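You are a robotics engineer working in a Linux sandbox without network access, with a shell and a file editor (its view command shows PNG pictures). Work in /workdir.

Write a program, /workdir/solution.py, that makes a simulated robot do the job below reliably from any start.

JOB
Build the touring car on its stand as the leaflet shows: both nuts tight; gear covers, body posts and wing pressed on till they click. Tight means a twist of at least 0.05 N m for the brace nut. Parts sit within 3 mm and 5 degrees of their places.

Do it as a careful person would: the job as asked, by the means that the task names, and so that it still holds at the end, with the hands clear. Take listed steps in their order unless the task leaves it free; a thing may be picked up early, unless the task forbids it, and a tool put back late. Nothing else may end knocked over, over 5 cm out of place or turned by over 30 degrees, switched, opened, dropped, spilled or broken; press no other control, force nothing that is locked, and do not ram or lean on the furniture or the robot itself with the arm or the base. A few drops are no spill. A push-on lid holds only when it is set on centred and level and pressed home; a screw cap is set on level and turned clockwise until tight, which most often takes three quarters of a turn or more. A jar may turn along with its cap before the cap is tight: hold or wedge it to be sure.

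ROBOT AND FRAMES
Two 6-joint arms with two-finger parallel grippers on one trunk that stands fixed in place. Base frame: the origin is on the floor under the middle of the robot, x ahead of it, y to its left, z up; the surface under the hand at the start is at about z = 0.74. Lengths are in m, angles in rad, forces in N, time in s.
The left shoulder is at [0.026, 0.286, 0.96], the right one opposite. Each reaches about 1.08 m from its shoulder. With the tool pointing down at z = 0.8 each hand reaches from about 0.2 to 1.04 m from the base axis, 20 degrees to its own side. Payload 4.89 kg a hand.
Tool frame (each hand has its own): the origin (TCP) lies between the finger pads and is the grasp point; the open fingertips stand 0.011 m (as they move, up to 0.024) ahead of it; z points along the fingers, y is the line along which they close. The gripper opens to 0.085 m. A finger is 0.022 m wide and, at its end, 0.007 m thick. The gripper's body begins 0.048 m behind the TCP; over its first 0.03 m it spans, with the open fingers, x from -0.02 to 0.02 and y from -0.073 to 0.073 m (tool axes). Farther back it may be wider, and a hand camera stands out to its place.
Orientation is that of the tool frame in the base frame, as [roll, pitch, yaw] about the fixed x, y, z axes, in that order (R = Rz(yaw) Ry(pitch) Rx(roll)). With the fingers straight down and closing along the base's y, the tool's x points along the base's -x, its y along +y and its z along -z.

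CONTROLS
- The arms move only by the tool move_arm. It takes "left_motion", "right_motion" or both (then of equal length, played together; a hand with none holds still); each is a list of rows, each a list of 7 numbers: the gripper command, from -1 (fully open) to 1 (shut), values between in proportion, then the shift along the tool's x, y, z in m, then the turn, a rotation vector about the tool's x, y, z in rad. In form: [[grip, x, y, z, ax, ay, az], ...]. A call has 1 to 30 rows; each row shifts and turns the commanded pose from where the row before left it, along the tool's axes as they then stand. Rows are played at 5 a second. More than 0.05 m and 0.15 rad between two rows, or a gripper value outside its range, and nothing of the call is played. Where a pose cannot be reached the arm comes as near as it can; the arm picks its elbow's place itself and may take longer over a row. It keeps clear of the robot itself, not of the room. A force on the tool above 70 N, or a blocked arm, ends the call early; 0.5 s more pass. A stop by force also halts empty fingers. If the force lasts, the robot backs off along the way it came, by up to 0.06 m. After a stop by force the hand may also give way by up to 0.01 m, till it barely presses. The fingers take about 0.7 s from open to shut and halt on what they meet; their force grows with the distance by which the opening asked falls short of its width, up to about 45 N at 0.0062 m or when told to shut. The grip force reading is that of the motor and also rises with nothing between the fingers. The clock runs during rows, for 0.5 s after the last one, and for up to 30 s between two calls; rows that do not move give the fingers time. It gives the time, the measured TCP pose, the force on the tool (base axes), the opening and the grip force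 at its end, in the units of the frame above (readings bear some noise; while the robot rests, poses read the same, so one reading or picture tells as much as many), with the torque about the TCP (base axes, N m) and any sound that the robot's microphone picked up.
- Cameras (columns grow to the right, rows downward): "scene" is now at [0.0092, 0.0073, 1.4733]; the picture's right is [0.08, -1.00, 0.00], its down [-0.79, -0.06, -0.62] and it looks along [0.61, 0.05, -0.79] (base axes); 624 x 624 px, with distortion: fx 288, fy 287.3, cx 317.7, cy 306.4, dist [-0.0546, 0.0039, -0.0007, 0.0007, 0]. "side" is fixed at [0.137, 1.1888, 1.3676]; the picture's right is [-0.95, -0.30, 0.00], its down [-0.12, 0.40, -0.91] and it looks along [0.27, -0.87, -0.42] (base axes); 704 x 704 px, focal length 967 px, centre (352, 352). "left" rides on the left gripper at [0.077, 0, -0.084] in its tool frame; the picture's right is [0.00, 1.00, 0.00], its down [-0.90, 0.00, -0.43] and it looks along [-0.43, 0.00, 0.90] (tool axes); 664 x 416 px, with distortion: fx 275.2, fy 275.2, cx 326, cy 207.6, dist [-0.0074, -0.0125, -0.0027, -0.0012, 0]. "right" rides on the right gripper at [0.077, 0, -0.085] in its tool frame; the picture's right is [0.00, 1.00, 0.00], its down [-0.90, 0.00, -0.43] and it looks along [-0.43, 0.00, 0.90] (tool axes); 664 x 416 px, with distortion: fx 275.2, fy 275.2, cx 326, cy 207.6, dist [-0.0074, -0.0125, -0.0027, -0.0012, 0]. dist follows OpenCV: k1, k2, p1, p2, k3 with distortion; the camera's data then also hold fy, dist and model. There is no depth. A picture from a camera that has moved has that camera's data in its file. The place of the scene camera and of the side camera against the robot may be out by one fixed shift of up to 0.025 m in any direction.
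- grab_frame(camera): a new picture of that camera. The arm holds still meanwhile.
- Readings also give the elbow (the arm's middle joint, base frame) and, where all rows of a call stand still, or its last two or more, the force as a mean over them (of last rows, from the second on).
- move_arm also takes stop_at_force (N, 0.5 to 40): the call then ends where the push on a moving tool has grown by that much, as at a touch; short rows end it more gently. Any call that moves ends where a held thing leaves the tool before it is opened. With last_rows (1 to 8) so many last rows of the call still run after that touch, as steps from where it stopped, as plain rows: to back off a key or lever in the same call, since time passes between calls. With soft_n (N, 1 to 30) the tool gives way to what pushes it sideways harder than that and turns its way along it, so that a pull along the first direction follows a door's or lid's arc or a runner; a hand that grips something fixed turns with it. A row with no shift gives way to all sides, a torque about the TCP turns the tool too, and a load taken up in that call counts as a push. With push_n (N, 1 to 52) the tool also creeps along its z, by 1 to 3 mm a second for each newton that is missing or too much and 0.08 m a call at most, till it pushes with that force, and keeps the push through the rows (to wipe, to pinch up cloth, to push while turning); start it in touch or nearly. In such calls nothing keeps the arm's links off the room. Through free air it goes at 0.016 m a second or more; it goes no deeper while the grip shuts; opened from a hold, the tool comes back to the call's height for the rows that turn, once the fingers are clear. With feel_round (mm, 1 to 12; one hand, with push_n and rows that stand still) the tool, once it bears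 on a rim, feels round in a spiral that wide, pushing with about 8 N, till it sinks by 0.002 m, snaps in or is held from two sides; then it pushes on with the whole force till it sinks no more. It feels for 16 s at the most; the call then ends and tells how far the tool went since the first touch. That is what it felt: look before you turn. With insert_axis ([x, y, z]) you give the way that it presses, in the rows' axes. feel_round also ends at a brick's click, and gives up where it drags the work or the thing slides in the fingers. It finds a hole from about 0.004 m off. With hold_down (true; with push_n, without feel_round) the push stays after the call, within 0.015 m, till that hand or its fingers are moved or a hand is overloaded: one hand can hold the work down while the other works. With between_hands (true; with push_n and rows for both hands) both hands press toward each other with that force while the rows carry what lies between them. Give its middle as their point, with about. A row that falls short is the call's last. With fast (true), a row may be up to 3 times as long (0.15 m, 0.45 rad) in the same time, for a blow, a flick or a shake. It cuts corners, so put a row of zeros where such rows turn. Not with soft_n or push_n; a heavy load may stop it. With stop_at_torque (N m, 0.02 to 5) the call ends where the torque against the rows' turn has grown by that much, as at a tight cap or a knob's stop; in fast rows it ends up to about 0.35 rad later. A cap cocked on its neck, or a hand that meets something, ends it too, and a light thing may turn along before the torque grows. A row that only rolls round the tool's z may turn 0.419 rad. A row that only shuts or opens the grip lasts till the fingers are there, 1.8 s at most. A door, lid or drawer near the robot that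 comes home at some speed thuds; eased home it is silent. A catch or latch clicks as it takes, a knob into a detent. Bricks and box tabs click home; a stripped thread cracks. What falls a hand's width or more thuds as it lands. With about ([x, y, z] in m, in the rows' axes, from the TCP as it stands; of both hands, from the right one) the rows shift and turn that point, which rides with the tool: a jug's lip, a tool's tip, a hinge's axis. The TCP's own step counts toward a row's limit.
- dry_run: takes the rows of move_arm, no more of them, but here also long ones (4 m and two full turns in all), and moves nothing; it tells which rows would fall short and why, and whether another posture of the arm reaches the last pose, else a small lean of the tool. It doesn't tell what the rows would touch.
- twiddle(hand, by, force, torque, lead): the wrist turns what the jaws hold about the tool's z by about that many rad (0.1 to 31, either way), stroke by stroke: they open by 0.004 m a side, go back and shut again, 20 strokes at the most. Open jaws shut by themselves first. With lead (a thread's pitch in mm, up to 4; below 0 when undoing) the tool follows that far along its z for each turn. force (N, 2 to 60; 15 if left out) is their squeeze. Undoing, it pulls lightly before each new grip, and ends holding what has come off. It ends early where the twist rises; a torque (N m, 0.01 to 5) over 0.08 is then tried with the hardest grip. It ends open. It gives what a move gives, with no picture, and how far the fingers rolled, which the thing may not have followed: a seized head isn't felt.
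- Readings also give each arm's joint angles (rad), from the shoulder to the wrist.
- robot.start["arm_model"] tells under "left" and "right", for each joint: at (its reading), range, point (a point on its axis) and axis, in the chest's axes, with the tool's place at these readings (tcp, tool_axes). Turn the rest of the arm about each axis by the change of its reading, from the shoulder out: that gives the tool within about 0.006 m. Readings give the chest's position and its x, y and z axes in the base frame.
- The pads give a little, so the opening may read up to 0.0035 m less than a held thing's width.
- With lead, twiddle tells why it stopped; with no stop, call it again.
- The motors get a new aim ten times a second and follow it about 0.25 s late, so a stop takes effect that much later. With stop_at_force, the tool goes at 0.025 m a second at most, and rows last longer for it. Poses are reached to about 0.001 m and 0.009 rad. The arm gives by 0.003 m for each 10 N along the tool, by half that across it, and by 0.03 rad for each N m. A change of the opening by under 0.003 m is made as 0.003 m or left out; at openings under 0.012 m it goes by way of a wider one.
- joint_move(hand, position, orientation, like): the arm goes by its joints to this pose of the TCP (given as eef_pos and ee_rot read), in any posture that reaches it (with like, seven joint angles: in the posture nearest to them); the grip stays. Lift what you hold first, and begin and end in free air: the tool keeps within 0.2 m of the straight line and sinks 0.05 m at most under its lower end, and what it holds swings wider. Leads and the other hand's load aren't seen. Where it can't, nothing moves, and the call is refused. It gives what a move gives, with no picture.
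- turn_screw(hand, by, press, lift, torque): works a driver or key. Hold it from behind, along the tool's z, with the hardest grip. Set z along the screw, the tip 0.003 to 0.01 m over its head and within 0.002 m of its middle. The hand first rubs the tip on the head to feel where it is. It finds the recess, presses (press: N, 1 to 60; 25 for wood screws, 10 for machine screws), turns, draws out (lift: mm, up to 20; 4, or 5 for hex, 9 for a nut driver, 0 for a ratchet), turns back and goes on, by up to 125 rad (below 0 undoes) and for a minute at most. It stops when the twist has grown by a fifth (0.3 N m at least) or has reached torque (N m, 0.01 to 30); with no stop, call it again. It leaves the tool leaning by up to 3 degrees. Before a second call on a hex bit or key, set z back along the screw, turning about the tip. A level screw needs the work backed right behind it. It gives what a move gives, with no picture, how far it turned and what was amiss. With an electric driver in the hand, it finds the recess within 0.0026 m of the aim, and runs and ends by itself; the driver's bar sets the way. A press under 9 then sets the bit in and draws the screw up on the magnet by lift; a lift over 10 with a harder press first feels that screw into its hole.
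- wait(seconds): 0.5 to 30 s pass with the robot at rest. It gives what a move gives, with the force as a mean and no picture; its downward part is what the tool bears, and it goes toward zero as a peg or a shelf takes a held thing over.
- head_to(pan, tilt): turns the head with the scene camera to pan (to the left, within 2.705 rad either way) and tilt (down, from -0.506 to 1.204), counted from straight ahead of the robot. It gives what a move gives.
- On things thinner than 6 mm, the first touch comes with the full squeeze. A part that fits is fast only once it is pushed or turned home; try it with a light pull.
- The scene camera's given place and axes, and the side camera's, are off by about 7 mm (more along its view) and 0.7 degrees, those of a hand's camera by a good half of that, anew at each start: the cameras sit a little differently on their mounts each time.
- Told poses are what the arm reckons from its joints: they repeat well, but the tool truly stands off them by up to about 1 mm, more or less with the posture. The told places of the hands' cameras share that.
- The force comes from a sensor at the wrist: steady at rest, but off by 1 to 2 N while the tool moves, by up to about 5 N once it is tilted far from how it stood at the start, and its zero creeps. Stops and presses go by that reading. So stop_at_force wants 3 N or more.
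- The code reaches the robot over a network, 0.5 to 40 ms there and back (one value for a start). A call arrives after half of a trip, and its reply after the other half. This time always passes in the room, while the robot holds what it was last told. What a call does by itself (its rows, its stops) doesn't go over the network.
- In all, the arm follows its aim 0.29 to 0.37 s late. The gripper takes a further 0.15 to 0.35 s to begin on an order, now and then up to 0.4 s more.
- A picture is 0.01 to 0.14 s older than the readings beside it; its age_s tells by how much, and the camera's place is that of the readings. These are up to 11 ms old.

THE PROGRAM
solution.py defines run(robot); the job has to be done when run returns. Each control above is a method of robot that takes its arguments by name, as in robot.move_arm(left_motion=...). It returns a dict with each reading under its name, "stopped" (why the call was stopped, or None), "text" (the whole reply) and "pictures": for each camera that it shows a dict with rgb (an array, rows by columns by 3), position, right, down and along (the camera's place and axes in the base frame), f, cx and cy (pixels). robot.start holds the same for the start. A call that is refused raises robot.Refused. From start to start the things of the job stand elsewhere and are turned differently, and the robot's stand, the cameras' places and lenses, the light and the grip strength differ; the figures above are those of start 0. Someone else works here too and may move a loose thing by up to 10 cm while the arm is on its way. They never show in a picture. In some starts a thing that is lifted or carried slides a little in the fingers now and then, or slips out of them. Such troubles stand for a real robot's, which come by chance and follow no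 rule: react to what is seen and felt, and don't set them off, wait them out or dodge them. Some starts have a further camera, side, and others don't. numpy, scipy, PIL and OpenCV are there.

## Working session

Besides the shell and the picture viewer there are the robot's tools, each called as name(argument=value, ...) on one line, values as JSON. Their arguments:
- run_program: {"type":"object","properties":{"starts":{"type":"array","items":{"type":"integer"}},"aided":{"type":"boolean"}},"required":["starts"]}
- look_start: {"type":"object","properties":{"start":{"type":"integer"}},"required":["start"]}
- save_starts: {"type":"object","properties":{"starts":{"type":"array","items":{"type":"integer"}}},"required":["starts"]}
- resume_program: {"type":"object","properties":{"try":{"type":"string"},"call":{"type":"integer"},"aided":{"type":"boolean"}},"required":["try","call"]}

Start 0 reads:
clock: 0.0
left_eef_pos: [0.5374, 0.1593, 1.0584]
left_ee_rot: [-3.142, 0.0, 3.142]
left_ft_force: [0.0, 0.0, 0.0]
left_wrist_torque: [0.0, 0.0, 0.0]
left_opening: 0.0853
left_grip_force: 0.0
left_joint angles: [0.251, 0.105, 0.0, 1.679, 1.782, 1.571, 0.251]
left_elbow: [0.101, 0.4022, 1.3829]
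right_eef_pos: [0.5774, -0.316, 1.0564]
right_ee_rot: [3.141, 0.0, 3.141]
right_ft_force: [0.0, 0.0, 0.0]
right_wrist_torque: [0.0, 0.0, 0.0]
right_opening: 0.0853
right_grip_force: 0.0
right_joint angles: [-0.059, 0.065, 0.0, 1.726, 1.791, 1.571, -0.059]
right_elbow: [0.088, -0.415, 1.384]
chest position: [-0.0, -0.0, 0.96]
chest axes: [[1.0, 0.0004, 0.0], [-0.0004, 1.0, 0.0], [0.0, 0.0, 1.0]]
head pan, tilt: [0.077, 0.908]
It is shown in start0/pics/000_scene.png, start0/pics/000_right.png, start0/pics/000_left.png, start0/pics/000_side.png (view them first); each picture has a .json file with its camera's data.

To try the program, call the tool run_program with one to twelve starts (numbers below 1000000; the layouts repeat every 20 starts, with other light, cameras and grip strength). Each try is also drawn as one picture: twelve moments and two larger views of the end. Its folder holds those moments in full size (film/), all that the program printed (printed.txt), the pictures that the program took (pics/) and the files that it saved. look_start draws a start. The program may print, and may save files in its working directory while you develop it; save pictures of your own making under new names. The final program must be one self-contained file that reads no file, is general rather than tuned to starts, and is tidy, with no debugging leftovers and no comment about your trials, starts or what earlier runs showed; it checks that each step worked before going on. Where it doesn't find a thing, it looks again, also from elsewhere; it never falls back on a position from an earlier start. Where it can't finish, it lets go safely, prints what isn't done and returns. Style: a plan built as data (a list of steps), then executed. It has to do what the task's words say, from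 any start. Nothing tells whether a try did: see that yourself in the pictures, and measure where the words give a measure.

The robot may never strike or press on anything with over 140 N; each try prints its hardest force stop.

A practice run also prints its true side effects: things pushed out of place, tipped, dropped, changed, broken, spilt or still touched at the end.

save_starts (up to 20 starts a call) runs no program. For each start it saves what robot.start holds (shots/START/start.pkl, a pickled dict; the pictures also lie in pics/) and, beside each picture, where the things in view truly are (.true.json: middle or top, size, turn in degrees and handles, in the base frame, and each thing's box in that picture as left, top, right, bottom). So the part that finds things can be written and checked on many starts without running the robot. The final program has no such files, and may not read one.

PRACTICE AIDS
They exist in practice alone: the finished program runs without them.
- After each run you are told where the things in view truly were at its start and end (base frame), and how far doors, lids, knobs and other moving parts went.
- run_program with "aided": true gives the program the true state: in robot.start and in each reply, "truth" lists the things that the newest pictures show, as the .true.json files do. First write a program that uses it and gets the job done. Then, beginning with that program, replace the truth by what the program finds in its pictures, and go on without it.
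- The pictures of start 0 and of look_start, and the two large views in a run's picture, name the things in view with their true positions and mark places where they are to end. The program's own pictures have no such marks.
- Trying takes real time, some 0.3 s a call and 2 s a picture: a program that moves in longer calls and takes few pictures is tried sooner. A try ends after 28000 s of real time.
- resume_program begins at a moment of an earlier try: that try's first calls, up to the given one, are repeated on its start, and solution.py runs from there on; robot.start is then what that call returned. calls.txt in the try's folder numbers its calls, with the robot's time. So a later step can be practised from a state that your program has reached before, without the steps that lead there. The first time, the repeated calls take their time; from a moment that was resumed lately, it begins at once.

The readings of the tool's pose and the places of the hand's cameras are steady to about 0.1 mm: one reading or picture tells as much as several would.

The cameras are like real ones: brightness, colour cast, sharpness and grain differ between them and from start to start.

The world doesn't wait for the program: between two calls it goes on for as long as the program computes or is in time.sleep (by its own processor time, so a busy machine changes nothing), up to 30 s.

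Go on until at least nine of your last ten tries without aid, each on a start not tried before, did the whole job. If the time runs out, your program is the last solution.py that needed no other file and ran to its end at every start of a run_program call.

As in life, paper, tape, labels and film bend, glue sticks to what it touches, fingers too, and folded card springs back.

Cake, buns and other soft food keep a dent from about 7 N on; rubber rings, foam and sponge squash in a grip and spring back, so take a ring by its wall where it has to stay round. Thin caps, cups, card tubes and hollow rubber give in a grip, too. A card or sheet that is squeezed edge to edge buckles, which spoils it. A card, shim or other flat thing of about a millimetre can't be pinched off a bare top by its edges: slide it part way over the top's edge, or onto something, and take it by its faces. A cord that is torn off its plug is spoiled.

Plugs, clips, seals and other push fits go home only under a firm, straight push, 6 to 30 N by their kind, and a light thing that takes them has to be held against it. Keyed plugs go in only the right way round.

```bash
cd /workdir; ls -laR . | head -60; nproc; free -g; python3 -V
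```

```text
.:
total 16
drwxr-xr-x  4 agent agent 4096 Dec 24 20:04 .
drwxr-xr-x 22 root  root  4096 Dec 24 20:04 ..
drwxr-xr-x  2 agent agent 4096 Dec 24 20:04 pics
drwxr-xr-x  3 agent agent 4096 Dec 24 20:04 start0

./pics:
total 8
drwxr-xr-x 2 agent agent 4096 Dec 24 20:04 .
drwxr-xr-x 4 agent agent 4096 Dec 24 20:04 ..

./start0:
total 12
drwxr-xr-x 3 agent agent 4096 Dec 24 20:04 .
drwxr-xr-x 4 agent agent 4096 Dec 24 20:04 ..
drwxr-xr-x 2 agent agent 4096 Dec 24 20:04 pics

./start0/pics:
total 2128
drwxr-xr-x 2 agent agent   4096 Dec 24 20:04 .
drwxr-xr-x 3 agent agent   4096 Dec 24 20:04 ..
-rw-r--r-- 1 agent agent    272 Jan  1  1970 000_left.json
-rw-r--r-- 1 agent agent 391753 Jan  1  1970 000_left.png
-rw-r--r-- 1 agent agent    276 Jan  1  1970 000_right.json
-rw-r--r-- 1 agent agent 388301 Jan  1  1970 000_right.png
-rw-r--r-- 1 agent agent    276 Jan  1  1970 000_scene.json
-rw-r--r-- 1 agent agent 591562 Jan  1  1970 000_scene.png
-rw-r--r-- 1 agent agent    198 Jan  1  1970 000_side.json
-rw-r--r-- 1 agent agent 776617 Jan  1  1970 000_side.png
2
               total        used        free      shared  buff/cache   available
Mem:               3           0           3           0           0           3
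Swap:              0           0           0
Python 3.13.15
```

View /workdir/start0/pics/000_scene.png

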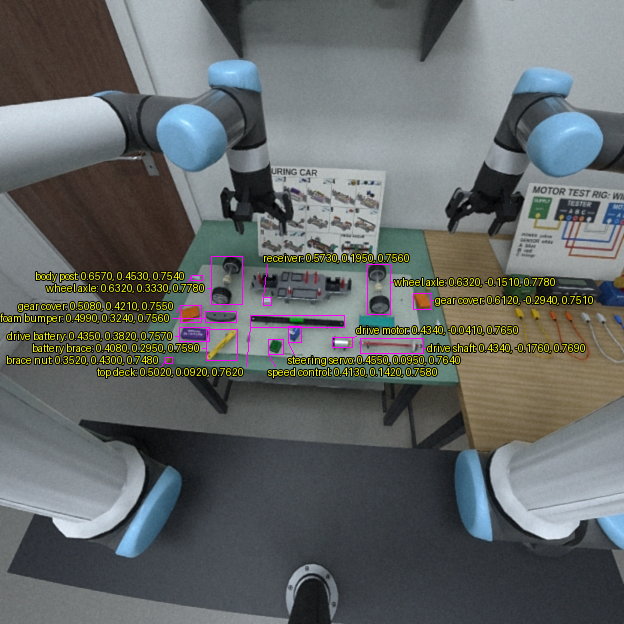

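View /workdir/start0/pics/000_right.png

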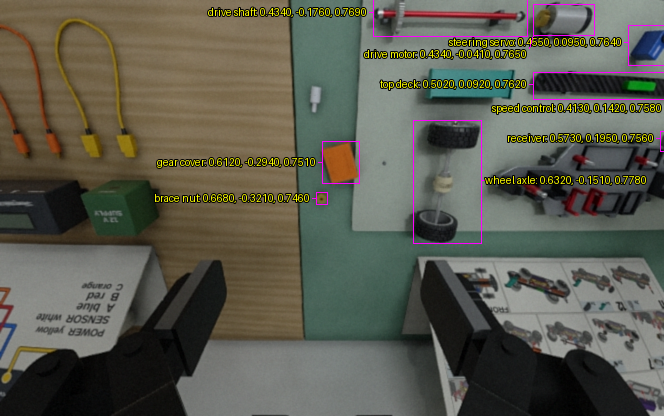

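View /workdir/start0/pics/000_left.png

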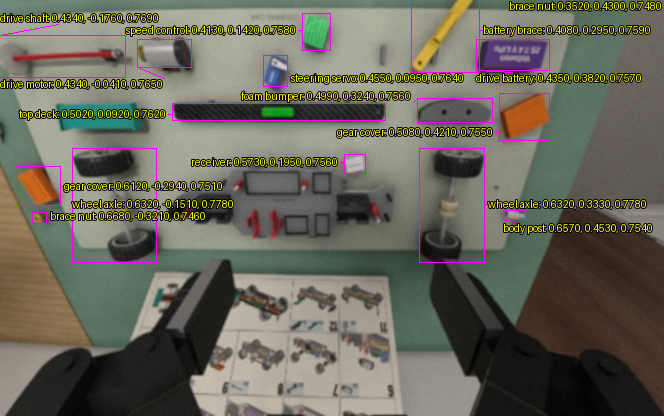

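View /workdir/start0/pics/000_side.png

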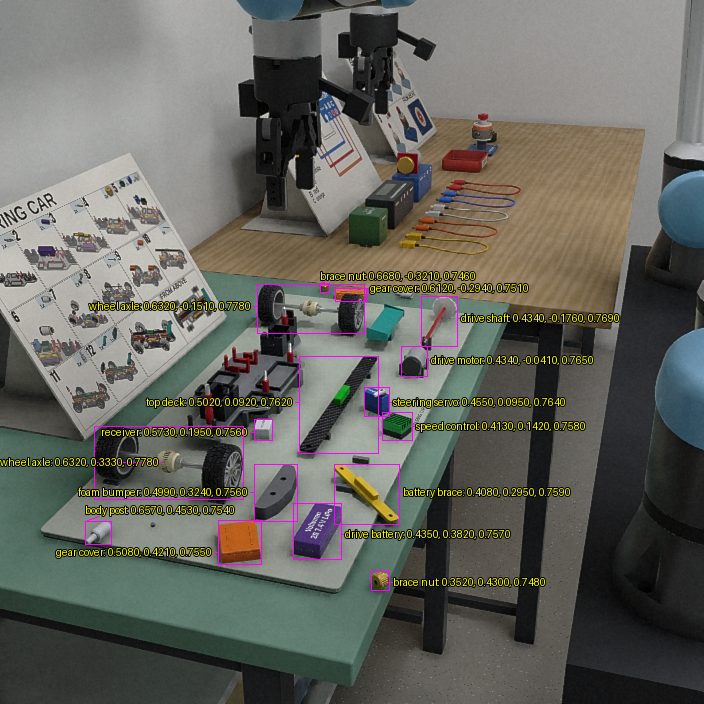

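save_starts(starts=[0,1,2,3,4,5,6,7,8,9,10,11,12,13,14,15,16,17,18,19])

```text
shots/0: start.pkl, pics/000_scene.true.json, pics/000_right.true.json, pics/000_left.true.json, pics/000_side.true.json
shots/1: start.pkl, pics/000_scene.true.json, pics/000_right.true.json, pics/000_left.true.json, pics/000_side.true.json
shots/2: start.pkl, pics/000_scene.true.json, pics/000_right.true.json, pics/000_left.true.json, pics/000_side.true.json
shots/3: start.pkl, pics/000_scene.true.json, pics/000_right.true.json, pics/000_left.true.json, pics/000_side.true.json
shots/4: start.pkl, pics/000_scene.true.json, pics/000_right.true.json, pics/000_left.true.json, pics/000_side.true.json
shots/5: start.pkl, pics/000_scene.true.json, pics/000_right.true.json, pics/000_left.true.json, pics/000_side.true.json
shots/6: start.pkl, pics/000_scene.true.json, pics/000_right.true.json, pics/000_left.true.json, pics/000_side.true.json
shots/7: start.pkl, pics/000_scene.true.json, pics/000_right.true.json, pics/000_left.true.json, pics/000_side.true.json
shots/8: start.pkl, pics/000_scene.true.json, pics/000_right.true.json, pics/000_left.true.json, pics/000_side.true.json
shots/9: start.pkl, pics/000_scene.true.json, pics/000_right.true.json, pics/000_left.true.json, pics/000_side.true.json
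shots/10: start.pkl, pics/000_scene.true.json, pics/000_right.true.json, pics/000_left.true.json, pics/000_side.true.json
shots/11: start.pkl, pics/000_scene.true.json, pics/000_right.true.json, pics/000_left.true.json, pics/000_side.true.json
shots/12: start.pkl, pics/000_scene.true.json, pics/000_right.true.json, pics/000_left.true.json, pics/000_side.true.json
shots/13: start.pkl, pics/000_scene.true.json, pics/000_right.true.json, pics/000_left.true.json, pics/000_side.true.json
shots/14: start.pkl, pics/000_scene.true.json, pics/000_right.true.json, pics/000_left.true.json, pics/000_side.true.json
shots/15: start.pkl, pics/000_scene.true.json, pics/000_right.true.json, pics/000_left.true.json, pics/000_side.true.json
shots/16: start.pkl, pics/000_scene.true.json, pics/000_right.true.json, pics/000_left.true.json, pics/000_side.true.json
shots/17: start.pkl, pics/000_scene.true.json, pics/000_right.true.json, pics/000_left.true.json, pics/000_side.true.json
shots/18: start.pkl, pics/000_scene.true.json, pics/000_right.true.json, pics/000_left.true.json, pics/000_side.true.json
shots/19: start.pkl, pics/000_scene.true.json, pics/000_right.true.json, pics/000_left.true.json, pics/000_side.true.json
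```

```bash
cd /workdir; cat start0/pics/*.json; echo; ls -R shots | head -40; python3 -c "import cv2, scipy, numpy, PIL; print(cv2.__version__, scipy.__version__, numpy.__version__, PIL.__version__)"; pip list 2>/dev/null; which gcc g++ cc clang; df -h .
```

```text
{"position": [0.4599, 0.1596, 1.143], "right": [0.0018, 1.0, 0.0003], "down": [0.9028, -0.0017, 0.43], "along": [0.43, -0.0005, -0.9028], "f": 275.2, "cx": 326.0, "cy": 207.6, "fy": 275.2, "dist": [-0.0074, -0.0125, -0.0027, -0.0012, 0], "model": "radial", "age_s": 0.114}{"position": [0.5003, -0.3162, 1.1412], "right": [0.0021, 1.0, 0.0008], "down": [0.903, -0.0022, 0.4296], "along": [0.4296, -0.0002, -0.903], "f": 275.2, "cx": 326.0, "cy": 207.6, "fy": 275.2, "dist": [-0.0074, -0.0125, -0.0027, -0.0012, 0], "model": "radial", "age_s": 0.115}{"position": [0.0092, 0.0073, 1.4733], "right": [0.0777, -0.997, 0.0], "down": [-0.7859, -0.0612, -0.6153], "along": [0.6135, 0.0478, -0.7883], "f": 288.0, "cx": 317.7, "cy": 306.4, "fy": 287.3, "dist": [-0.0546, 0.0039, -0.0007, 0.0007, 0], "model": "radial", "age_s": 0.109}{"position": [0.137, 1.1888, 1.3676], "right": [-0.9547, -0.2975, 0.0], "down": [-0.1244, 0.3992, -0.9084], "along": [0.2703, -0.8673, -0.4181], "f": 967.1, "cx": 352.0, "cy": 352.0, "age_s": 0.118}
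shots:
0
1
10
11
12
13
14
15
16
17
18
19
2
3
4
5
6
7
8
9

shots/0:
pics
start.pkl

shots/0/pics:
000_left.json
000_left.png
000_left.true.json
000_right.json
000_right.png
000_right.true.json
000_scene.json
000_scene.png
000_scene.true.json
000_side.json
000_side.png
000_side.true.json

4.12.0 1.16.1 2.3.5 12.3.0
Filesystem      Size  Used Avail Use% Mounted on
/dev/vda        252G  1.5G   80G   2% /which: no gcc in (/usr/local/sbin:/usr/local/bin:/usr/sbin:/usr/bin:/sbin:/bin)
which: no g++ in (/usr/local/sbin:/usr/local/bin:/usr/sbin:/usr/bin:/sbin:/bin)
which: no cc in (/usr/local/sbin:/usr/local/bin:/usr/sbin:/usr/bin:/sbin:/bin)
which: no clang in (/usr/local/sbin:/usr/local/bin:/usr/sbin:/usr/bin:/sbin:/bin)
```

```bash
cd /workdir; for c in scene left right side; do echo $c; cat shots/0/pics/000_$c.true.json; echo; done; python3 -c "
import pickle
d=pickle.load(open('shots/0/start.pkl','rb'))
for k,v in d.items():
    if k!='pictures': print(k, repr(v)[:3000])
print(d['pictures'].keys())
print({k:(v if k!='rgb' else v.shape) for k,v in d['pictures']['left'].items()})
"
```

```text
scene
{"time_s": 0.0, "things": [{"name": "drive battery", "centre": [0.435, 0.382, 0.757], "size": [0.072, 0.03, 0.019], "yaw": -90.0, "tilt": 0, "foot_top_z": [0.748, 0.767], "box": [179, 327, 209, 341]}, {"name": "battery brace", "centre": [0.408, 0.295, 0.759], "size": [0.108, 0.014, 0.012], "yaw": 144.0, "tilt": 12, "foot_top_z": [0.743, 0.774], "box": [206, 329, 237, 360]}, {"name": "receiver", "centre": [0.573, 0.195, 0.756], "size": [0.02, 0.026, 0.016], "yaw": -167.0, "tilt": 0, "foot_top_z": [0.748, 0.764], "box": [263, 297, 271, 305]}, {"name": "steering servo", "centre": [0.455, 0.095, 0.764], "size": [0.023, 0.032, 0.033], "yaw": -114.0, "tilt": 0, "foot_top_z": [0.748, 0.781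], "box": [288, 326, 301, 342]}, {"name": "speed control", "centre": [0.413, 0.142, 0.758], "size": [0.03, 0.026, 0.02], "yaw": 163.0, "tilt": 0, "foot_top_z": [0.748, 0.768], "box": [268, 339, 283, 354]}, {"name": "drive motor", "centre": [0.434, -0.041, 0.765], "size": [0.054, 0.028, 0.028], "yaw": -90.0, "tilt": 4, "foot_top_z": [0.75, 0.78], "box": [332, 337, 352, 347]}, {"name": "wheel axle", "centre": [0.632, 0.333, 0.778], "size": [0.061, 0.166, 0.061], "yaw": -90.0, "tilt": 3, "foot_top_z": [0.746, 0.81], "box": [211, 256, 242, 304]}, {"name": "wheel axle", "centre": [0.632, -0.151, 0.778], "size": [0.061, 0.166, 0.061], "yaw": -90.0, "tilt": 3, "foot_top_z": [0.746, 0.81], "box": [367, 264, 390, 314]}, {"name": "drive shaft", "centre": [0.434, -0.176, 0.769], "size": [0.172, 0.037, 0.037], "yaw": -90.0, "tilt": 15, "foot_top_z": [0.746, 0.792], "box": [360, 338, 423, 353]}, {"name": "top deck", "centre": [0.502, 0.092, 0.762], "size": [0.28, 0.022, 0.013], "yaw": -90.0, "tilt": 0, "foot_top_z": [0.756, 0.769], "box": [250, 315, 344, 327]}, {"name": "foam bumper", "centre": [0.499, 0.324, 0.756], "size": [0.027, 0.092, 0.016], "yaw": 0.0, "tilt": 0, "foot_top_z": [0.748, 0.764], "box": [205, 311, 236, 322]}, {"name": "brace nut", "centre": [0.352, 0.43, 0.748], "size": [0.016, 0.016, 0.013], "yaw": -33.0, "tilt": 90, "foot_top_z": [0.738, 0.757], "box": [165, 357, 172, 363]}, {"name": "brace nut", "centre": [0.668, -0.321, 0.746], "size": [0.016, 0.016, 0.013], "yaw": -15.0, "tilt": 0, "foot_top_z": [0.74, 0.753]}, {"name": "gear cover", "centre": [0.508, 0.421, 0.755], "size": [0.052, 0.04, 0.013], "yaw": -62.0, "tilt": 0, "foot_top_z": [0.748, 0.761], "box": [180, 305, 201, 322]}, {"name": "gear cover", "centre": [0.612, -0.294, 0.751], "size": [0.052, 0.04, 0.013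], "yaw": -163.0, "tilt": 10, "foot_top_z": [0.74, 0.762], "box": [413, 293, 431, 309]}, {"name": "body post", "centre": [0.657, 0.453, 0.754], "size": [0.013, 0.013, 0.032], "yaw": 172.0, "tilt": 90, "foot_top_z": [0.748, 0.761], "box": [191, 275, 202, 280]}]}
left
{"time_s": 0.0, "things": [{"name": "drive battery", "centre": [0.435, 0.382, 0.757], "size": [0.072, 0.03, 0.019], "yaw": -90.0, "tilt": 0, "foot_top_z": [0.748, 0.767], "box": [476, 39, 549, 70]}, {"name": "battery brace", "centre": [0.408, 0.295, 0.759], "size": [0.108, 0.014, 0.012], "yaw": 144.0, "tilt": 12, "foot_top_z": [0.743, 0.774], "box": [411, -17, 479, 72]}, {"name": "receiver", "centre": [0.573, 0.195, 0.756], "size": [0.02, 0.026, 0.016], "yaw": -167.0, "tilt": 0, "foot_top_z": [0.748, 0.764], "box": [344, 154, 365, 173]}, {"name": "steering servo", "centre": [0.455, 0.095, 0.764], "size": [0.023, 0.032, 0.033], "yaw": -114.0, "tilt": 0, "foot_top_z": [0.748, 0.781], "box": [263, 55, 287, 86]}, {"name": "speed control", "centre": [0.413, 0.142, 0.758], "size": [0.03, 0.026, 0.02], "yaw": 163.0, "tilt": 0, "foot_top_z": [0.748, 0.768], "box": [302, 13, 330, 50]}, {"name": "drive motor", "centre": [0.434, -0.041, 0.765], "size": [0.054, 0.028, 0.028], "yaw": -90.0, "tilt": 4, "foot_top_z": [0.75, 0.78], "box": [137, 39, 191, 67]}, {"name": "wheel axle", "centre": [0.632, 0.333, 0.778], "size": [0.061, 0.166, 0.061], "yaw": -90.0, "tilt": 3, "foot_top_z": [0.746, 0.81], "box": [419, 148, 484, 262]}, {"name": "wheel axle", "centre": [0.632, -0.151, 0.778], "size": [0.061, 0.166, 0.061], "yaw": -90.0, "tilt": 3, "foot_top_z": [0.746, 0.81], "box": [72, 148, 156, 262]}, {"name": "drive shaft", "centre": [0.434, -0.176, 0.769], "size": [0.172, 0.037, 0.037], "yaw": -90.0, "tilt": 15, "foot_top_z": [0.746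, 0.792], "box": [-9, 35, 125, 77]}, {"name": "top deck", "centre": [0.502, 0.092, 0.762], "size": [0.28, 0.022, 0.013], "yaw": -90.0, "tilt": 0, "foot_top_z": [0.756, 0.769], "box": [172, 103, 385, 120]}, {"name": "foam bumper", "centre": [0.499, 0.324, 0.756], "size": [0.027, 0.092, 0.016], "yaw": 0.0, "tilt": 0, "foot_top_z": [0.748, 0.764], "box": [417, 98, 492, 122]}, {"name": "brace nut", "centre": [0.352, 0.43, 0.748], "size": [0.016, 0.016, 0.013], "yaw": -33.0, "tilt": 90, "foot_top_z": [0.738, 0.757], "box": [554, -28, 575, -11]}, {"name": "brace nut", "centre": [0.668, -0.321, 0.746], "size": [0.016, 0.016, 0.013], "yaw": -15.0, "tilt": 0, "foot_top_z": [0.74, 0.753], "box": [32, 212, 46, 223]}, {"name": "gear cover", "centre": [0.508, 0.421, 0.755], "size": [0.052, 0.04, 0.013], "yaw": -62.0, "tilt": 0, "foot_top_z": [0.748, 0.761], "box": [499, 93, 549, 140]}, {"name": "gear cover", "centre": [0.612, -0.294, 0.751], "size": [0.052, 0.04, 0.013], "yaw": -163.0, "tilt": 10, "foot_top_z": [0.74, 0.762], "box": [17, 166, 60, 205]}, {"name": "body post", "centre": [0.657, 0.453, 0.754], "size": [0.013, 0.013, 0.032], "yaw": 172.0, "tilt": 90, "foot_top_z": [0.748, 0.761], "box": [503, 210, 525, 219]}]}
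right
{"time_s": 0.0, "things": [{"name": "drive battery", "centre": [0.435, 0.382, 0.757], "size": [0.072, 0.03, 0.019], "yaw": -90.0, "tilt": 0, "foot_top_z": [0.748, 0.767]}, {"name": "battery brace", "centre": [0.408, 0.295, 0.759], "size": [0.108, 0.014, 0.012], "yaw": 144.0, "tilt": 12, "foot_top_z": [0.743, 0.774]}, {"name": "receiver", "centre": [0.573, 0.195, 0.756], "size": [0.02, 0.026, 0.016], "yaw": -167.0, "tilt": 0, "foot_top_z": [0.748, 0.764], "box": [660, 131, 688, 151]}, {"name": "steering servo", "centre": [0.455, 0.095, 0.764], "size": [0.023, 0.032, 0.033], "yaw": -114.0, "tilt": 0, "foot_top_z": [0.748, 0.781], "box": [628, 25, 678, 65]}, {"name": "speed control", "centre": [0.413, 0.142, 0.758], "size": [0.03, 0.026, 0.02], "yaw": 163.0, "tilt": 0, "foot_top_z": [0.748, 0.768], "box": [666, 9, 677, 30]}, {"name": "drive motor", "centre": [0.434, -0.041, 0.765], "size": [0.054, 0.028, 0.028], "yaw": -90.0, "tilt": 4, "foot_top_z": [0.75, 0.78], "box": [533, 4, 594, 35]}, {"name": "wheel axle", "centre": [0.632, 0.333, 0.778], "size": [0.061, 0.166, 0.061], "yaw": -90.0, "tilt": 3, "foot_top_z": [0.746, 0.81]}, {"name": "wheel axle", "centre": [0.632, -0.151, 0.778], "size": [0.061, 0.166, 0.061], "yaw": -90.0, "tilt": 3, "foot_top_z": [0.746, 0.81], "box": [413, 120, 481, 243]}, {"name": "drive shaft", "centre": [0.434, -0.176, 0.769], "size": [0.172, 0.037, 0.037], "yaw": -90.0, "tilt": 15, "foot_top_z": [0.746, 0.792], "box": [373, -8, 527, 36]}, {"name": "top deck", "centre": [0.502, 0.092, 0.762], "size": [0.28, 0.022, 0.013], "yaw": -90.0, "tilt": 0, "foot_top_z": [0.756, 0.769], "box": [533, 72, 685, 99]}, {"name": "foam bumper", "centre": [0.499, 0.324, 0.756], "size": [0.027, 0.092, 0.016], "yaw": 0.0, "tilt": 0, "foot_top_z": [0.748, 0.764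]}, {"name": "brace nut", "centre": [0.352, 0.43, 0.748], "size": [0.016, 0.016, 0.013], "yaw": -33.0, "tilt": 90, "foot_top_z": [0.738, 0.757]}, {"name": "brace nut", "centre": [0.668, -0.321, 0.746], "size": [0.016, 0.016, 0.013], "yaw": -15.0, "tilt": 0, "foot_top_z": [0.74, 0.753], "box": [316, 192, 327, 204]}, {"name": "gear cover", "centre": [0.508, 0.421, 0.755], "size": [0.052, 0.04, 0.013], "yaw": -62.0, "tilt": 0, "foot_top_z": [0.748, 0.761]}, {"name": "gear cover", "centre": [0.612, -0.294, 0.751], "size": [0.052, 0.04, 0.013], "yaw": -163.0, "tilt": 10, "foot_top_z": [0.74, 0.762], "box": [322, 141, 359, 183]}, {"name": "body post", "centre": [0.657, 0.453, 0.754], "size": [0.013, 0.013, 0.032], "yaw": 172.0, "tilt": 90, "foot_top_z": [0.748, 0.761]}]}
side
{"time_s": 0.0, "things": [{"name": "drive battery", "centre": [0.435, 0.382, 0.757], "size": [0.072, 0.03, 0.019], "yaw": -90.0, "tilt": 0, "foot_top_z": [0.748, 0.767], "box": [293, 503, 341, 559]}, {"name": "battery brace", "centre": [0.408, 0.295, 0.759], "size": [0.108, 0.014, 0.012], "yaw": 144.0, "tilt": 12, "foot_top_z": [0.743, 0.774], "box": [334, 464, 399, 524]}, {"name": "receiver", "centre": [0.573, 0.195, 0.756], "size": [0.02, 0.026, 0.016], "yaw": -167.0, "tilt": 0, "foot_top_z": [0.748, 0.764], "box": [254, 419, 272, 440]}, {"name": "steering servo", "centre": [0.455, 0.095, 0.764], "size": [0.023, 0.032, 0.033], "yaw": -114.0, "tilt": 0, "foot_top_z": [0.748, 0.781], "box": [364, 387, 389, 416]}, {"name": "speed control", "centre": [0.413, 0.142, 0.758], "size": [0.03, 0.026, 0.02], "yaw": 163.0, "tilt": 0, "foot_top_z": [0.748, 0.768], "box": [382, 412, 412, 440]}, {"name": "drive motor", "centre": [0.434, -0.041, 0.765], "size": [0.054, 0.028, 0.028], "yaw": -90.0, "tilt": 4, "foot_top_z":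 [0.75, 0.78], "box": [401, 346, 427, 376]}, {"name": "wheel axle", "centre": [0.632, 0.333, 0.778], "size": [0.061, 0.166, 0.061], "yaw": -90.0, "tilt": 3, "foot_top_z": [0.746, 0.81], "box": [94, 426, 243, 499]}, {"name": "wheel axle", "centre": [0.632, -0.151, 0.778], "size": [0.061, 0.166, 0.061], "yaw": -90.0, "tilt": 3, "foot_top_z": [0.746, 0.81], "box": [257, 284, 364, 333]}, {"name": "drive shaft", "centre": [0.434, -0.176, 0.769], "size": [0.172, 0.037, 0.037], "yaw": -90.0, "tilt": 15, "foot_top_z": [0.746, 0.792], "box": [421, 296, 457, 346]}, {"name": "top deck", "centre": [0.502, 0.092, 0.762], "size": [0.28, 0.022, 0.013], "yaw": -90.0, "tilt": 0, "foot_top_z": [0.756, 0.769], "box": [299, 356, 378, 453]}, {"name": "foam bumper", "centre": [0.499, 0.324, 0.756], "size": [0.027, 0.092, 0.016], "yaw": 0.0, "tilt": 0, "foot_top_z": [0.748, 0.764], "box": [254, 464, 297, 521]}, {"name": "brace nut", "centre": [0.352, 0.43, 0.748], "size": [0.016, 0.016, 0.013], "yaw": -33.0, "tilt": 90, "foot_top_z": [0.738, 0.757], "box": [371, 571, 389, 590]}, {"name": "brace nut", "centre": [0.668, -0.321, 0.746], "size": [0.016, 0.016, 0.013], "yaw": -15.0, "tilt": 0, "foot_top_z": [0.74, 0.753], "box": [320, 283, 329, 292]}, {"name": "gear cover", "centre": [0.508, 0.421, 0.755], "size": [0.052, 0.04, 0.013], "yaw": -62.0, "tilt": 0, "foot_top_z": [0.748, 0.761], "box": [218, 520, 261, 564]}, {"name": "gear cover", "centre": [0.612, -0.294, 0.751], "size": [0.052, 0.04, 0.013], "yaw": -163.0, "tilt": 10, "foot_top_z": [0.74, 0.762], "box": [335, 288, 366, 301]}, {"name": "body post", "centre": [0.657, 0.453, 0.754], "size": [0.013, 0.013, 0.032], "yaw": 172.0, "tilt": 90, "foot_top_z": [0.748, 0.761], "box": [85, 521, 111, 544]}]}
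stopped None
text 'clock: 0.0\nleft_eef_pos: [0.5374, 0.1593, 1.0584]\nleft_ee_rot: [-3.142, 0.0, 3.142]\nleft_ft_force: [0.0, 0.0, 0.0]\nleft_wrist_torque: [0.0, 0.0, 0.0]\nleft_opening: 0.0853\nleft_grip_force: 0.0\nleft_joint angles: [0.251, 0.105, 0.0, 1.679, 1.782, 1.571, 0.251]\nleft_elbow: [0.101, 0.4022, 1.3829]\nright_eef_pos: [0.5774, -0.316, 1.0564]\nright_ee_rot: [3.141, 0.0, 3.141]\nright_ft_force: [0.0, 0.0, 0.0]\nright_wrist_torque: [0.0, 0.0, 0.0]\nright_opening: 0.0853\nright_grip_force: 0.0\nright_joint angles: [-0.059, 0.065, 0.0, 1.726, 1.791, 1.571, -0.059]\nright_elbow: [0.088, -0.415, 1.384]\nchest position: [-0.0, -0.0, 0.96]\nchest axes: [[1.0, 0.0004, 0.0], [-0.0004, 1.0, 0.0], [0.0, 0.0, 1.0]]\nhead pan, tilt: [0.077, 0.908]'
clock 0.0
left_eef_pos [0.5374, 0.1593, 1.0584]
left_ee_rot [-3.142, 0.0, 3.142]
left_ft_force [0.0, 0.0, 0.0]
left_wrist_torque [0.0, 0.0, 0.0]
left_opening 0.0853
left_grip_force 0.0
left_joint angles [0.251, 0.105, 0.0, 1.679, 1.782, 1.571, 0.251]
left_elbow [0.101, 0.4022, 1.3829]
right_eef_pos [0.5774, -0.316, 1.0564]
right_ee_rot [3.141, 0.0, 3.141]
right_ft_force [0.0, 0.0, 0.0]
right_wrist_torque [0.0, 0.0, 0.0]
right_opening 0.0853
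right_grip_force 0.0
right_joint angles [-0.059, 0.065, 0.0, 1.726, 1.791, 1.571, -0.059]
right_elbow [0.088, -0.415, 1.384]
chest position [-0.0, -0.0, 0.96]
chest axes [[1.0, 0.0004, 0.0], [-0.0004, 1.0, 0.0], [0.0, 0.0, 1.0]]
head pan, tilt [0.077, 0.908]
arm_model {'left': {'at': [0.2515, 0.10385, 0.0, 1.67848, 1.7825, 1.57062, 0.25185], 'range': [[-2.96706, 2.96706], [-1.65806, 1.95477], [0.0, 0.0], [0.03491, 2.86234], [-1.15192, 4.76475], [-2.96706, 2.96706], [-3.05433, 3.05433]], 'point': [[0.06, 0.42, 0.0], [0.0257, 0.2863, 0.0], [0.0257, 0.2863, 0.0], [0.101, 0.4022, 0.4227], [0.4722, 0.3069, 0.3404], [0.4406, 0.1839, 0.3404], [0.5374, 0.159, 0.2404]], 'axis': [[0.0, 0.0, -1.0], [0.2488, 0.9686, 0.0], [0.0, 0.0, 0.0], [0.2488, 0.9686, 0.0], [-0.2488, -0.9686, 0.0], [0.9686, -0.2488, 0.0001], [-0.0001, 0.0001, 1.0]], 'slides': [False, False, False, False, False, False, False], 'tcp': [0.5375, 0.159, 0.0983], 'tool_axes': [[-1.0, -0.0004, -0.0001], [-0.0004, 1.0, -0.0001], [0.0001, -0.0001, -1.0]]}, 'right': {'at': [-0.05952, 0.0651, 0.0, 1.72613, 1.79123, 1.57062, -0.05969], 'range': [[-2.96706, 2.96706], [-1.65806, 1.95477], [0.0, 0.0], [0.03491, 2.86234], [-1.15192, 4.76475], [-2.96706, 2.96706], [-3.05433, 3.05433]], 'point': [[0.06, -0.42, 0.0], [0.0682, -0.2822, 0.0], [0.0682, -0.2822, 0.0], [0.088, -0.4147, 0.4241], [0.4699, -0.4374, 0.3384], [0.4774, -0.3106, 0.3384], [0.5772, -0.3165, 0.2384]], 'axis': [[0.0, 0.0, 1.0], [0.0594, 0.9982, 0.0], [0.0, 0.0, 0.0], [0.0594, 0.9982, 0.0], [-0.0594, -0.9982, 0.0], [-0.9982, 0.0594, 0.0001], [-0.0001, 0.0002, -1.0]], 'slides': [False, False, False, False, False, False, False], 'tcp': [0.5772, -0.3165, 0.0963], 'tool_axes': [[-1.0, -0.0002, 0.0001], [-0.0002, 1.0, 0.0002], [-0.0001, 0.0002, -1.0]]}}
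dict_keys(['scene', 'right', 'left', 'side'])
{'position': array([0.4599, 0.1596, 1.143 ]), 'right': array([1.8e-03, 1.0e+00, 3.0e-04]), 'down': array([ 0.9028, -0.0017,  0.43  ]), 'along': array([ 4.300e-01, -5.000e-04, -9.028e-01]), 'f': 275.2, 'cx': 326.0, 'cy': 207.6, 'fy': 275.2, 'dist': array([-0.0074, -0.0125, -0.0027, -0.0012,  0.    ]), 'model': 'radial', 'age_s': 0.114, 'rgb': (416, 664, 3)}
```

look_start(start=1)

```text
clock: 0.0
left_eef_pos: [0.56, 0.0223, 1.0337]
left_ee_rot: [-3.141, 0.0, -3.141]
left_ft_force: [0.0, 0.0, 0.0]
left_wrist_torque: [0.0, 0.0, 0.0]
left_opening: 0.0851
left_grip_force: 0.0
left_joint angles: [0.461, 0.342, 0.0, 1.447, 1.789, 1.571, 0.461]
left_elbow: [0.1837, 0.35, 1.3601]
right_eef_pos: [0.5035, -0.5429, 1.1009]
right_ee_rot: [3.141, 0.0, 3.141]
right_ft_force: [0.0, 0.0, 0.0]
right_wrist_torque: [0.0, 0.0, 0.0]
right_opening: 0.0851
right_grip_force: 0.0
right_joint angles: [-0.567, -0.119, 0.0, 1.789, 1.67, 1.571, -0.567]
right_elbow: [0.0209, -0.387, 1.3819]
chest position: [-0.0001, 0.0001, 0.9601]
chest axes: [[1.0, 0.0004, 0.0], [-0.0004, 1.0, 0.0], [0.0, 0.0, 1.0]]
head pan, tilt: [-0.248, 0.773]
pictures: runs/002_start1/pics/000_scene.png, runs/002_start1/pics/000_right.png, runs/002_start1/pics/000_left.png, runs/002_start1/pics/000_side.png
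```

View /workdir/runs/002_start1/pics/000_side.png

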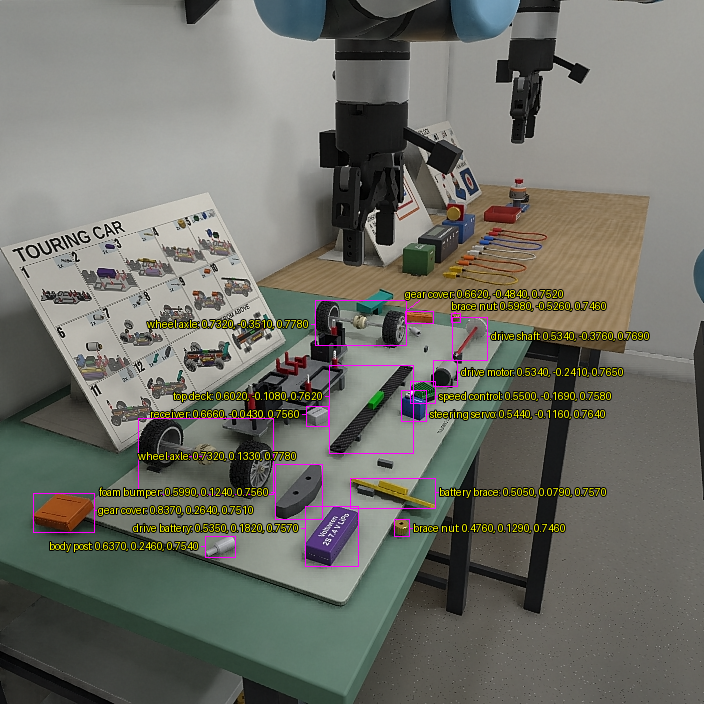

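View /workdir/runs/002_start1/pics/000_scene.png

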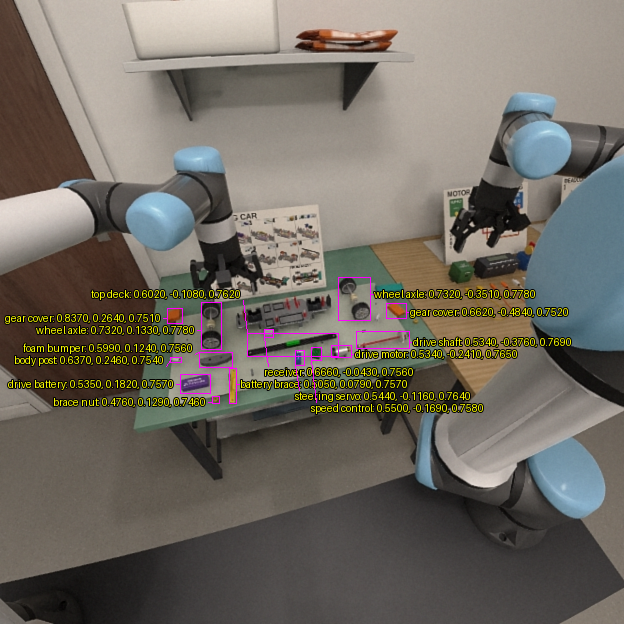

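```bash
cd /workdir; mkdir -p tools tmp; cat > tools/montage.py <<'E'
import sys, numpy as np
from PIL import Image
def montage(ims, cols, out, scale=1):
    ims=[im if isinstance(im,Image.Image) else Image.fromarray(im) for im in ims]
    w=max(i.width for i in ims); h=max(i.height for i in ims)
    rows=(len(ims)+cols-1)//cols
    M=Image.new('RGB',(w*cols,h*rows))
    for k,i in enumerate(ims): M.paste(i,((k%cols)*w,(k//cols)*h))
    if scale!=1: M=M.resize((int(M.width*scale),int(M.height*scale)),Image.LANCZOS)
    M.save(out)
if __name__=='__main__':
    montage([Image.open(p).convert('RGB') for p in sys.argv[4:]],int(sys.argv[2]),sys.argv[1],float(sys.argv[3]))
E
python3 tools/montage.py tmp/left_a.png 3 1 shots/{0,1,2,3,4,5,6,7,8}/pics/000_left.png
python3 - <<'E'
import json,glob
for s in range(20):
    t=json.load(open(f'/workdir/shots/{s}/pics/000_scene.true.json'))['things']
    print(s)
    for x in t: print('   ',x['name'].ljust(16),x['centre'],x['size'] if s<2 else '',x['yaw'],x['tilt'])
    if s>3: break
E
```

```text
0
    drive battery    [0.435, 0.382, 0.757] [0.072, 0.03, 0.019] -90.0 0
    battery brace    [0.408, 0.295, 0.759] [0.108, 0.014, 0.012] 144.0 12
    receiver         [0.573, 0.195, 0.756] [0.02, 0.026, 0.016] -167.0 0
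    steering servo   [0.455, 0.095, 0.764] [0.023, 0.032, 0.033] -114.0 0
    speed control    [0.413, 0.142, 0.758] [0.03, 0.026, 0.02] 163.0 0
    drive motor      [0.434, -0.041, 0.765] [0.054, 0.028, 0.028] -90.0 4
    wheel axle       [0.632, 0.333, 0.778] [0.061, 0.166, 0.061] -90.0 3
    wheel axle       [0.632, -0.151, 0.778] [0.061, 0.166, 0.061] -90.0 3
    drive shaft      [0.434, -0.176, 0.769] [0.172, 0.037, 0.037] -90.0 15
    top deck         [0.502, 0.092, 0.762] [0.28, 0.022, 0.013] -90.0 0
    foam bumper      [0.499, 0.324, 0.756] [0.027, 0.092, 0.016] 0.0 0
    brace nut        [0.352, 0.43, 0.748] [0.016, 0.016, 0.013] -33.0 90
    brace nut        [0.668, -0.321, 0.746] [0.016, 0.016, 0.013] -15.0 0
    gear cover       [0.508, 0.421, 0.755] [0.052, 0.04, 0.013] -62.0 0
    gear cover       [0.612, -0.294, 0.751] [0.052, 0.04, 0.013] -163.0 10
    body post        [0.657, 0.453, 0.754] [0.013, 0.013, 0.032] 172.0 90
1
    drive battery    [0.535, 0.182, 0.757] [0.072, 0.03, 0.019] -90.0 0
    battery brace    [0.505, 0.079, 0.757] [0.108, 0.014, 0.012] 174.0 35
    receiver         [0.666, -0.043, 0.756] [0.02, 0.026, 0.016] 162.0 0
    steering servo   [0.544, -0.116, 0.764] [0.023, 0.032, 0.033] 77.0 0
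    speed control    [0.55, -0.169, 0.758] [0.03, 0.026, 0.02] 148.0 0
    drive motor      [0.534, -0.241, 0.765] [0.054, 0.028, 0.028] -90.0 4
    wheel axle       [0.732, 0.133, 0.778] [0.061, 0.166, 0.061] -90.0 3
    wheel axle       [0.732, -0.351, 0.778] [0.061, 0.166, 0.061] -90.0 3
    drive shaft      [0.534, -0.376, 0.769] [0.172, 0.037, 0.037] -90.0 15
    top deck         [0.602, -0.108, 0.762] [0.28, 0.022, 0.013] -90.0 0
    foam bumper      [0.599, 0.124, 0.756] [0.027, 0.092, 0.016] 0.0 0
    brace nut        [0.476, 0.129, 0.746] [0.016, 0.016, 0.013] -18.0 0
    brace nut        [0.598, -0.526, 0.746] [0.016, 0.016, 0.013] 50.0 0
    gear cover       [0.837, 0.264, 0.751] [0.052, 0.04, 0.013] -178.0 9
    gear cover       [0.662, -0.484, 0.752] [0.052, 0.04, 0.013] -159.0 12
    body post        [0.637, 0.246, 0.754] [0.013, 0.013, 0.032] 155.0 90
2
    drive battery    [0.414, 0.398, 0.757]  -30.0 0
    battery brace    [0.405, 0.254, 0.754]  93.0 0
    receiver         [0.561, 0.254, 0.756]  45.0 0
    steering servo   [0.416, 0.118, 0.764]  -172.0 0
    speed control    [0.549, 0.174, 0.758]  -98.0 0
    drive motor      [0.42, 0.01, 0.762]  83.0 11
    wheel axle       [0.632, 0.332, 0.778]  -90.0 3
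    wheel axle       [0.596, -0.143, 0.778]  -75.0 14
    drive shaft      [0.434, -0.176, 0.769]  -90.0 15
    top deck         [0.502, 0.092, 0.762]  -90.0 0
    foam bumper      [0.5, 0.324, 0.756]  0.0 0
    brace nut        [0.45, 0.472, 0.748]  15.0 90
    brace nut        [0.675, -0.322, 0.746]  162.0 0
    gear cover       [0.731, 0.439, 0.752]  104.0 12
    gear cover       [0.573, -0.327, 0.747]  -31.0 0
    body post        [0.574, 0.421, 0.754]  140.0 90
3
    drive battery    [0.615, 0.316, 0.757]  -10.0 0
    battery brace    [0.619, 0.15, 0.754]  177.0 0
    receiver         [0.779, -0.083, 0.756]  56.0 0
    steering servo   [0.749, 0.016, 0.764]  -17.0 0
    speed control    [0.616, 0.006, 0.758]  30.0 0
    drive motor      [0.634, -0.091, 0.765]  -90.0 4
    wheel axle       [0.832, 0.283, 0.778]  -90.0 3
    wheel axle       [0.832, -0.201, 0.778]  -90.0 3
    drive shaft      [0.634, -0.226, 0.769]  -90.0 15
    top deck         [0.702, 0.042, 0.762]  -90.0 0
    foam bumper      [0.72, 0.306, 0.756]  -177.0 0
    brace nut        [0.811, 0.42, 0.746]  109.0 0
    brace nut        [0.667, -0.358, 0.746]  -82.0 0
    gear cover       [0.663, 0.421, 0.752]  -168.0 12
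    gear cover       [0.872, -0.375, 0.747]  -119.0 0
    body post        [0.939, 0.403, 0.746]  180.0 90
4
    drive battery    [0.43, 0.264, 0.757]  96.0 0
    battery brace    [0.435, 0.157, 0.762]  -90.0 0
    receiver         [0.59, -0.16, 0.756]  175.0 0
    steering servo   [0.547, -0.133, 0.764]  -38.0 0
    speed control    [0.428, -0.037, 0.758]  6.0 0
    drive motor      [0.434, -0.141, 0.765]  -90.0 4
    wheel axle       [0.632, 0.233, 0.778]  -90.0 3
    wheel axle       [0.632, -0.251, 0.778]  -90.0 3
    drive shaft      [0.434, -0.276, 0.769]  -90.0 15
    top deck         [0.502, -0.008, 0.762]  -90.0 0
    foam bumper      [0.499, 0.224, 0.756]  0.0 0
    brace nut        [0.504, 0.32, 0.754]  123.0 0
    brace nut        [0.511, -0.322, 0.754]  110.0 0
    gear cover       [0.682, 0.314, 0.755]  -90.0 0
    gear cover       [0.689, -0.37, 0.755]  -102.0 0
    body post        [0.588, 0.334, 0.754]  -176.0 90
```

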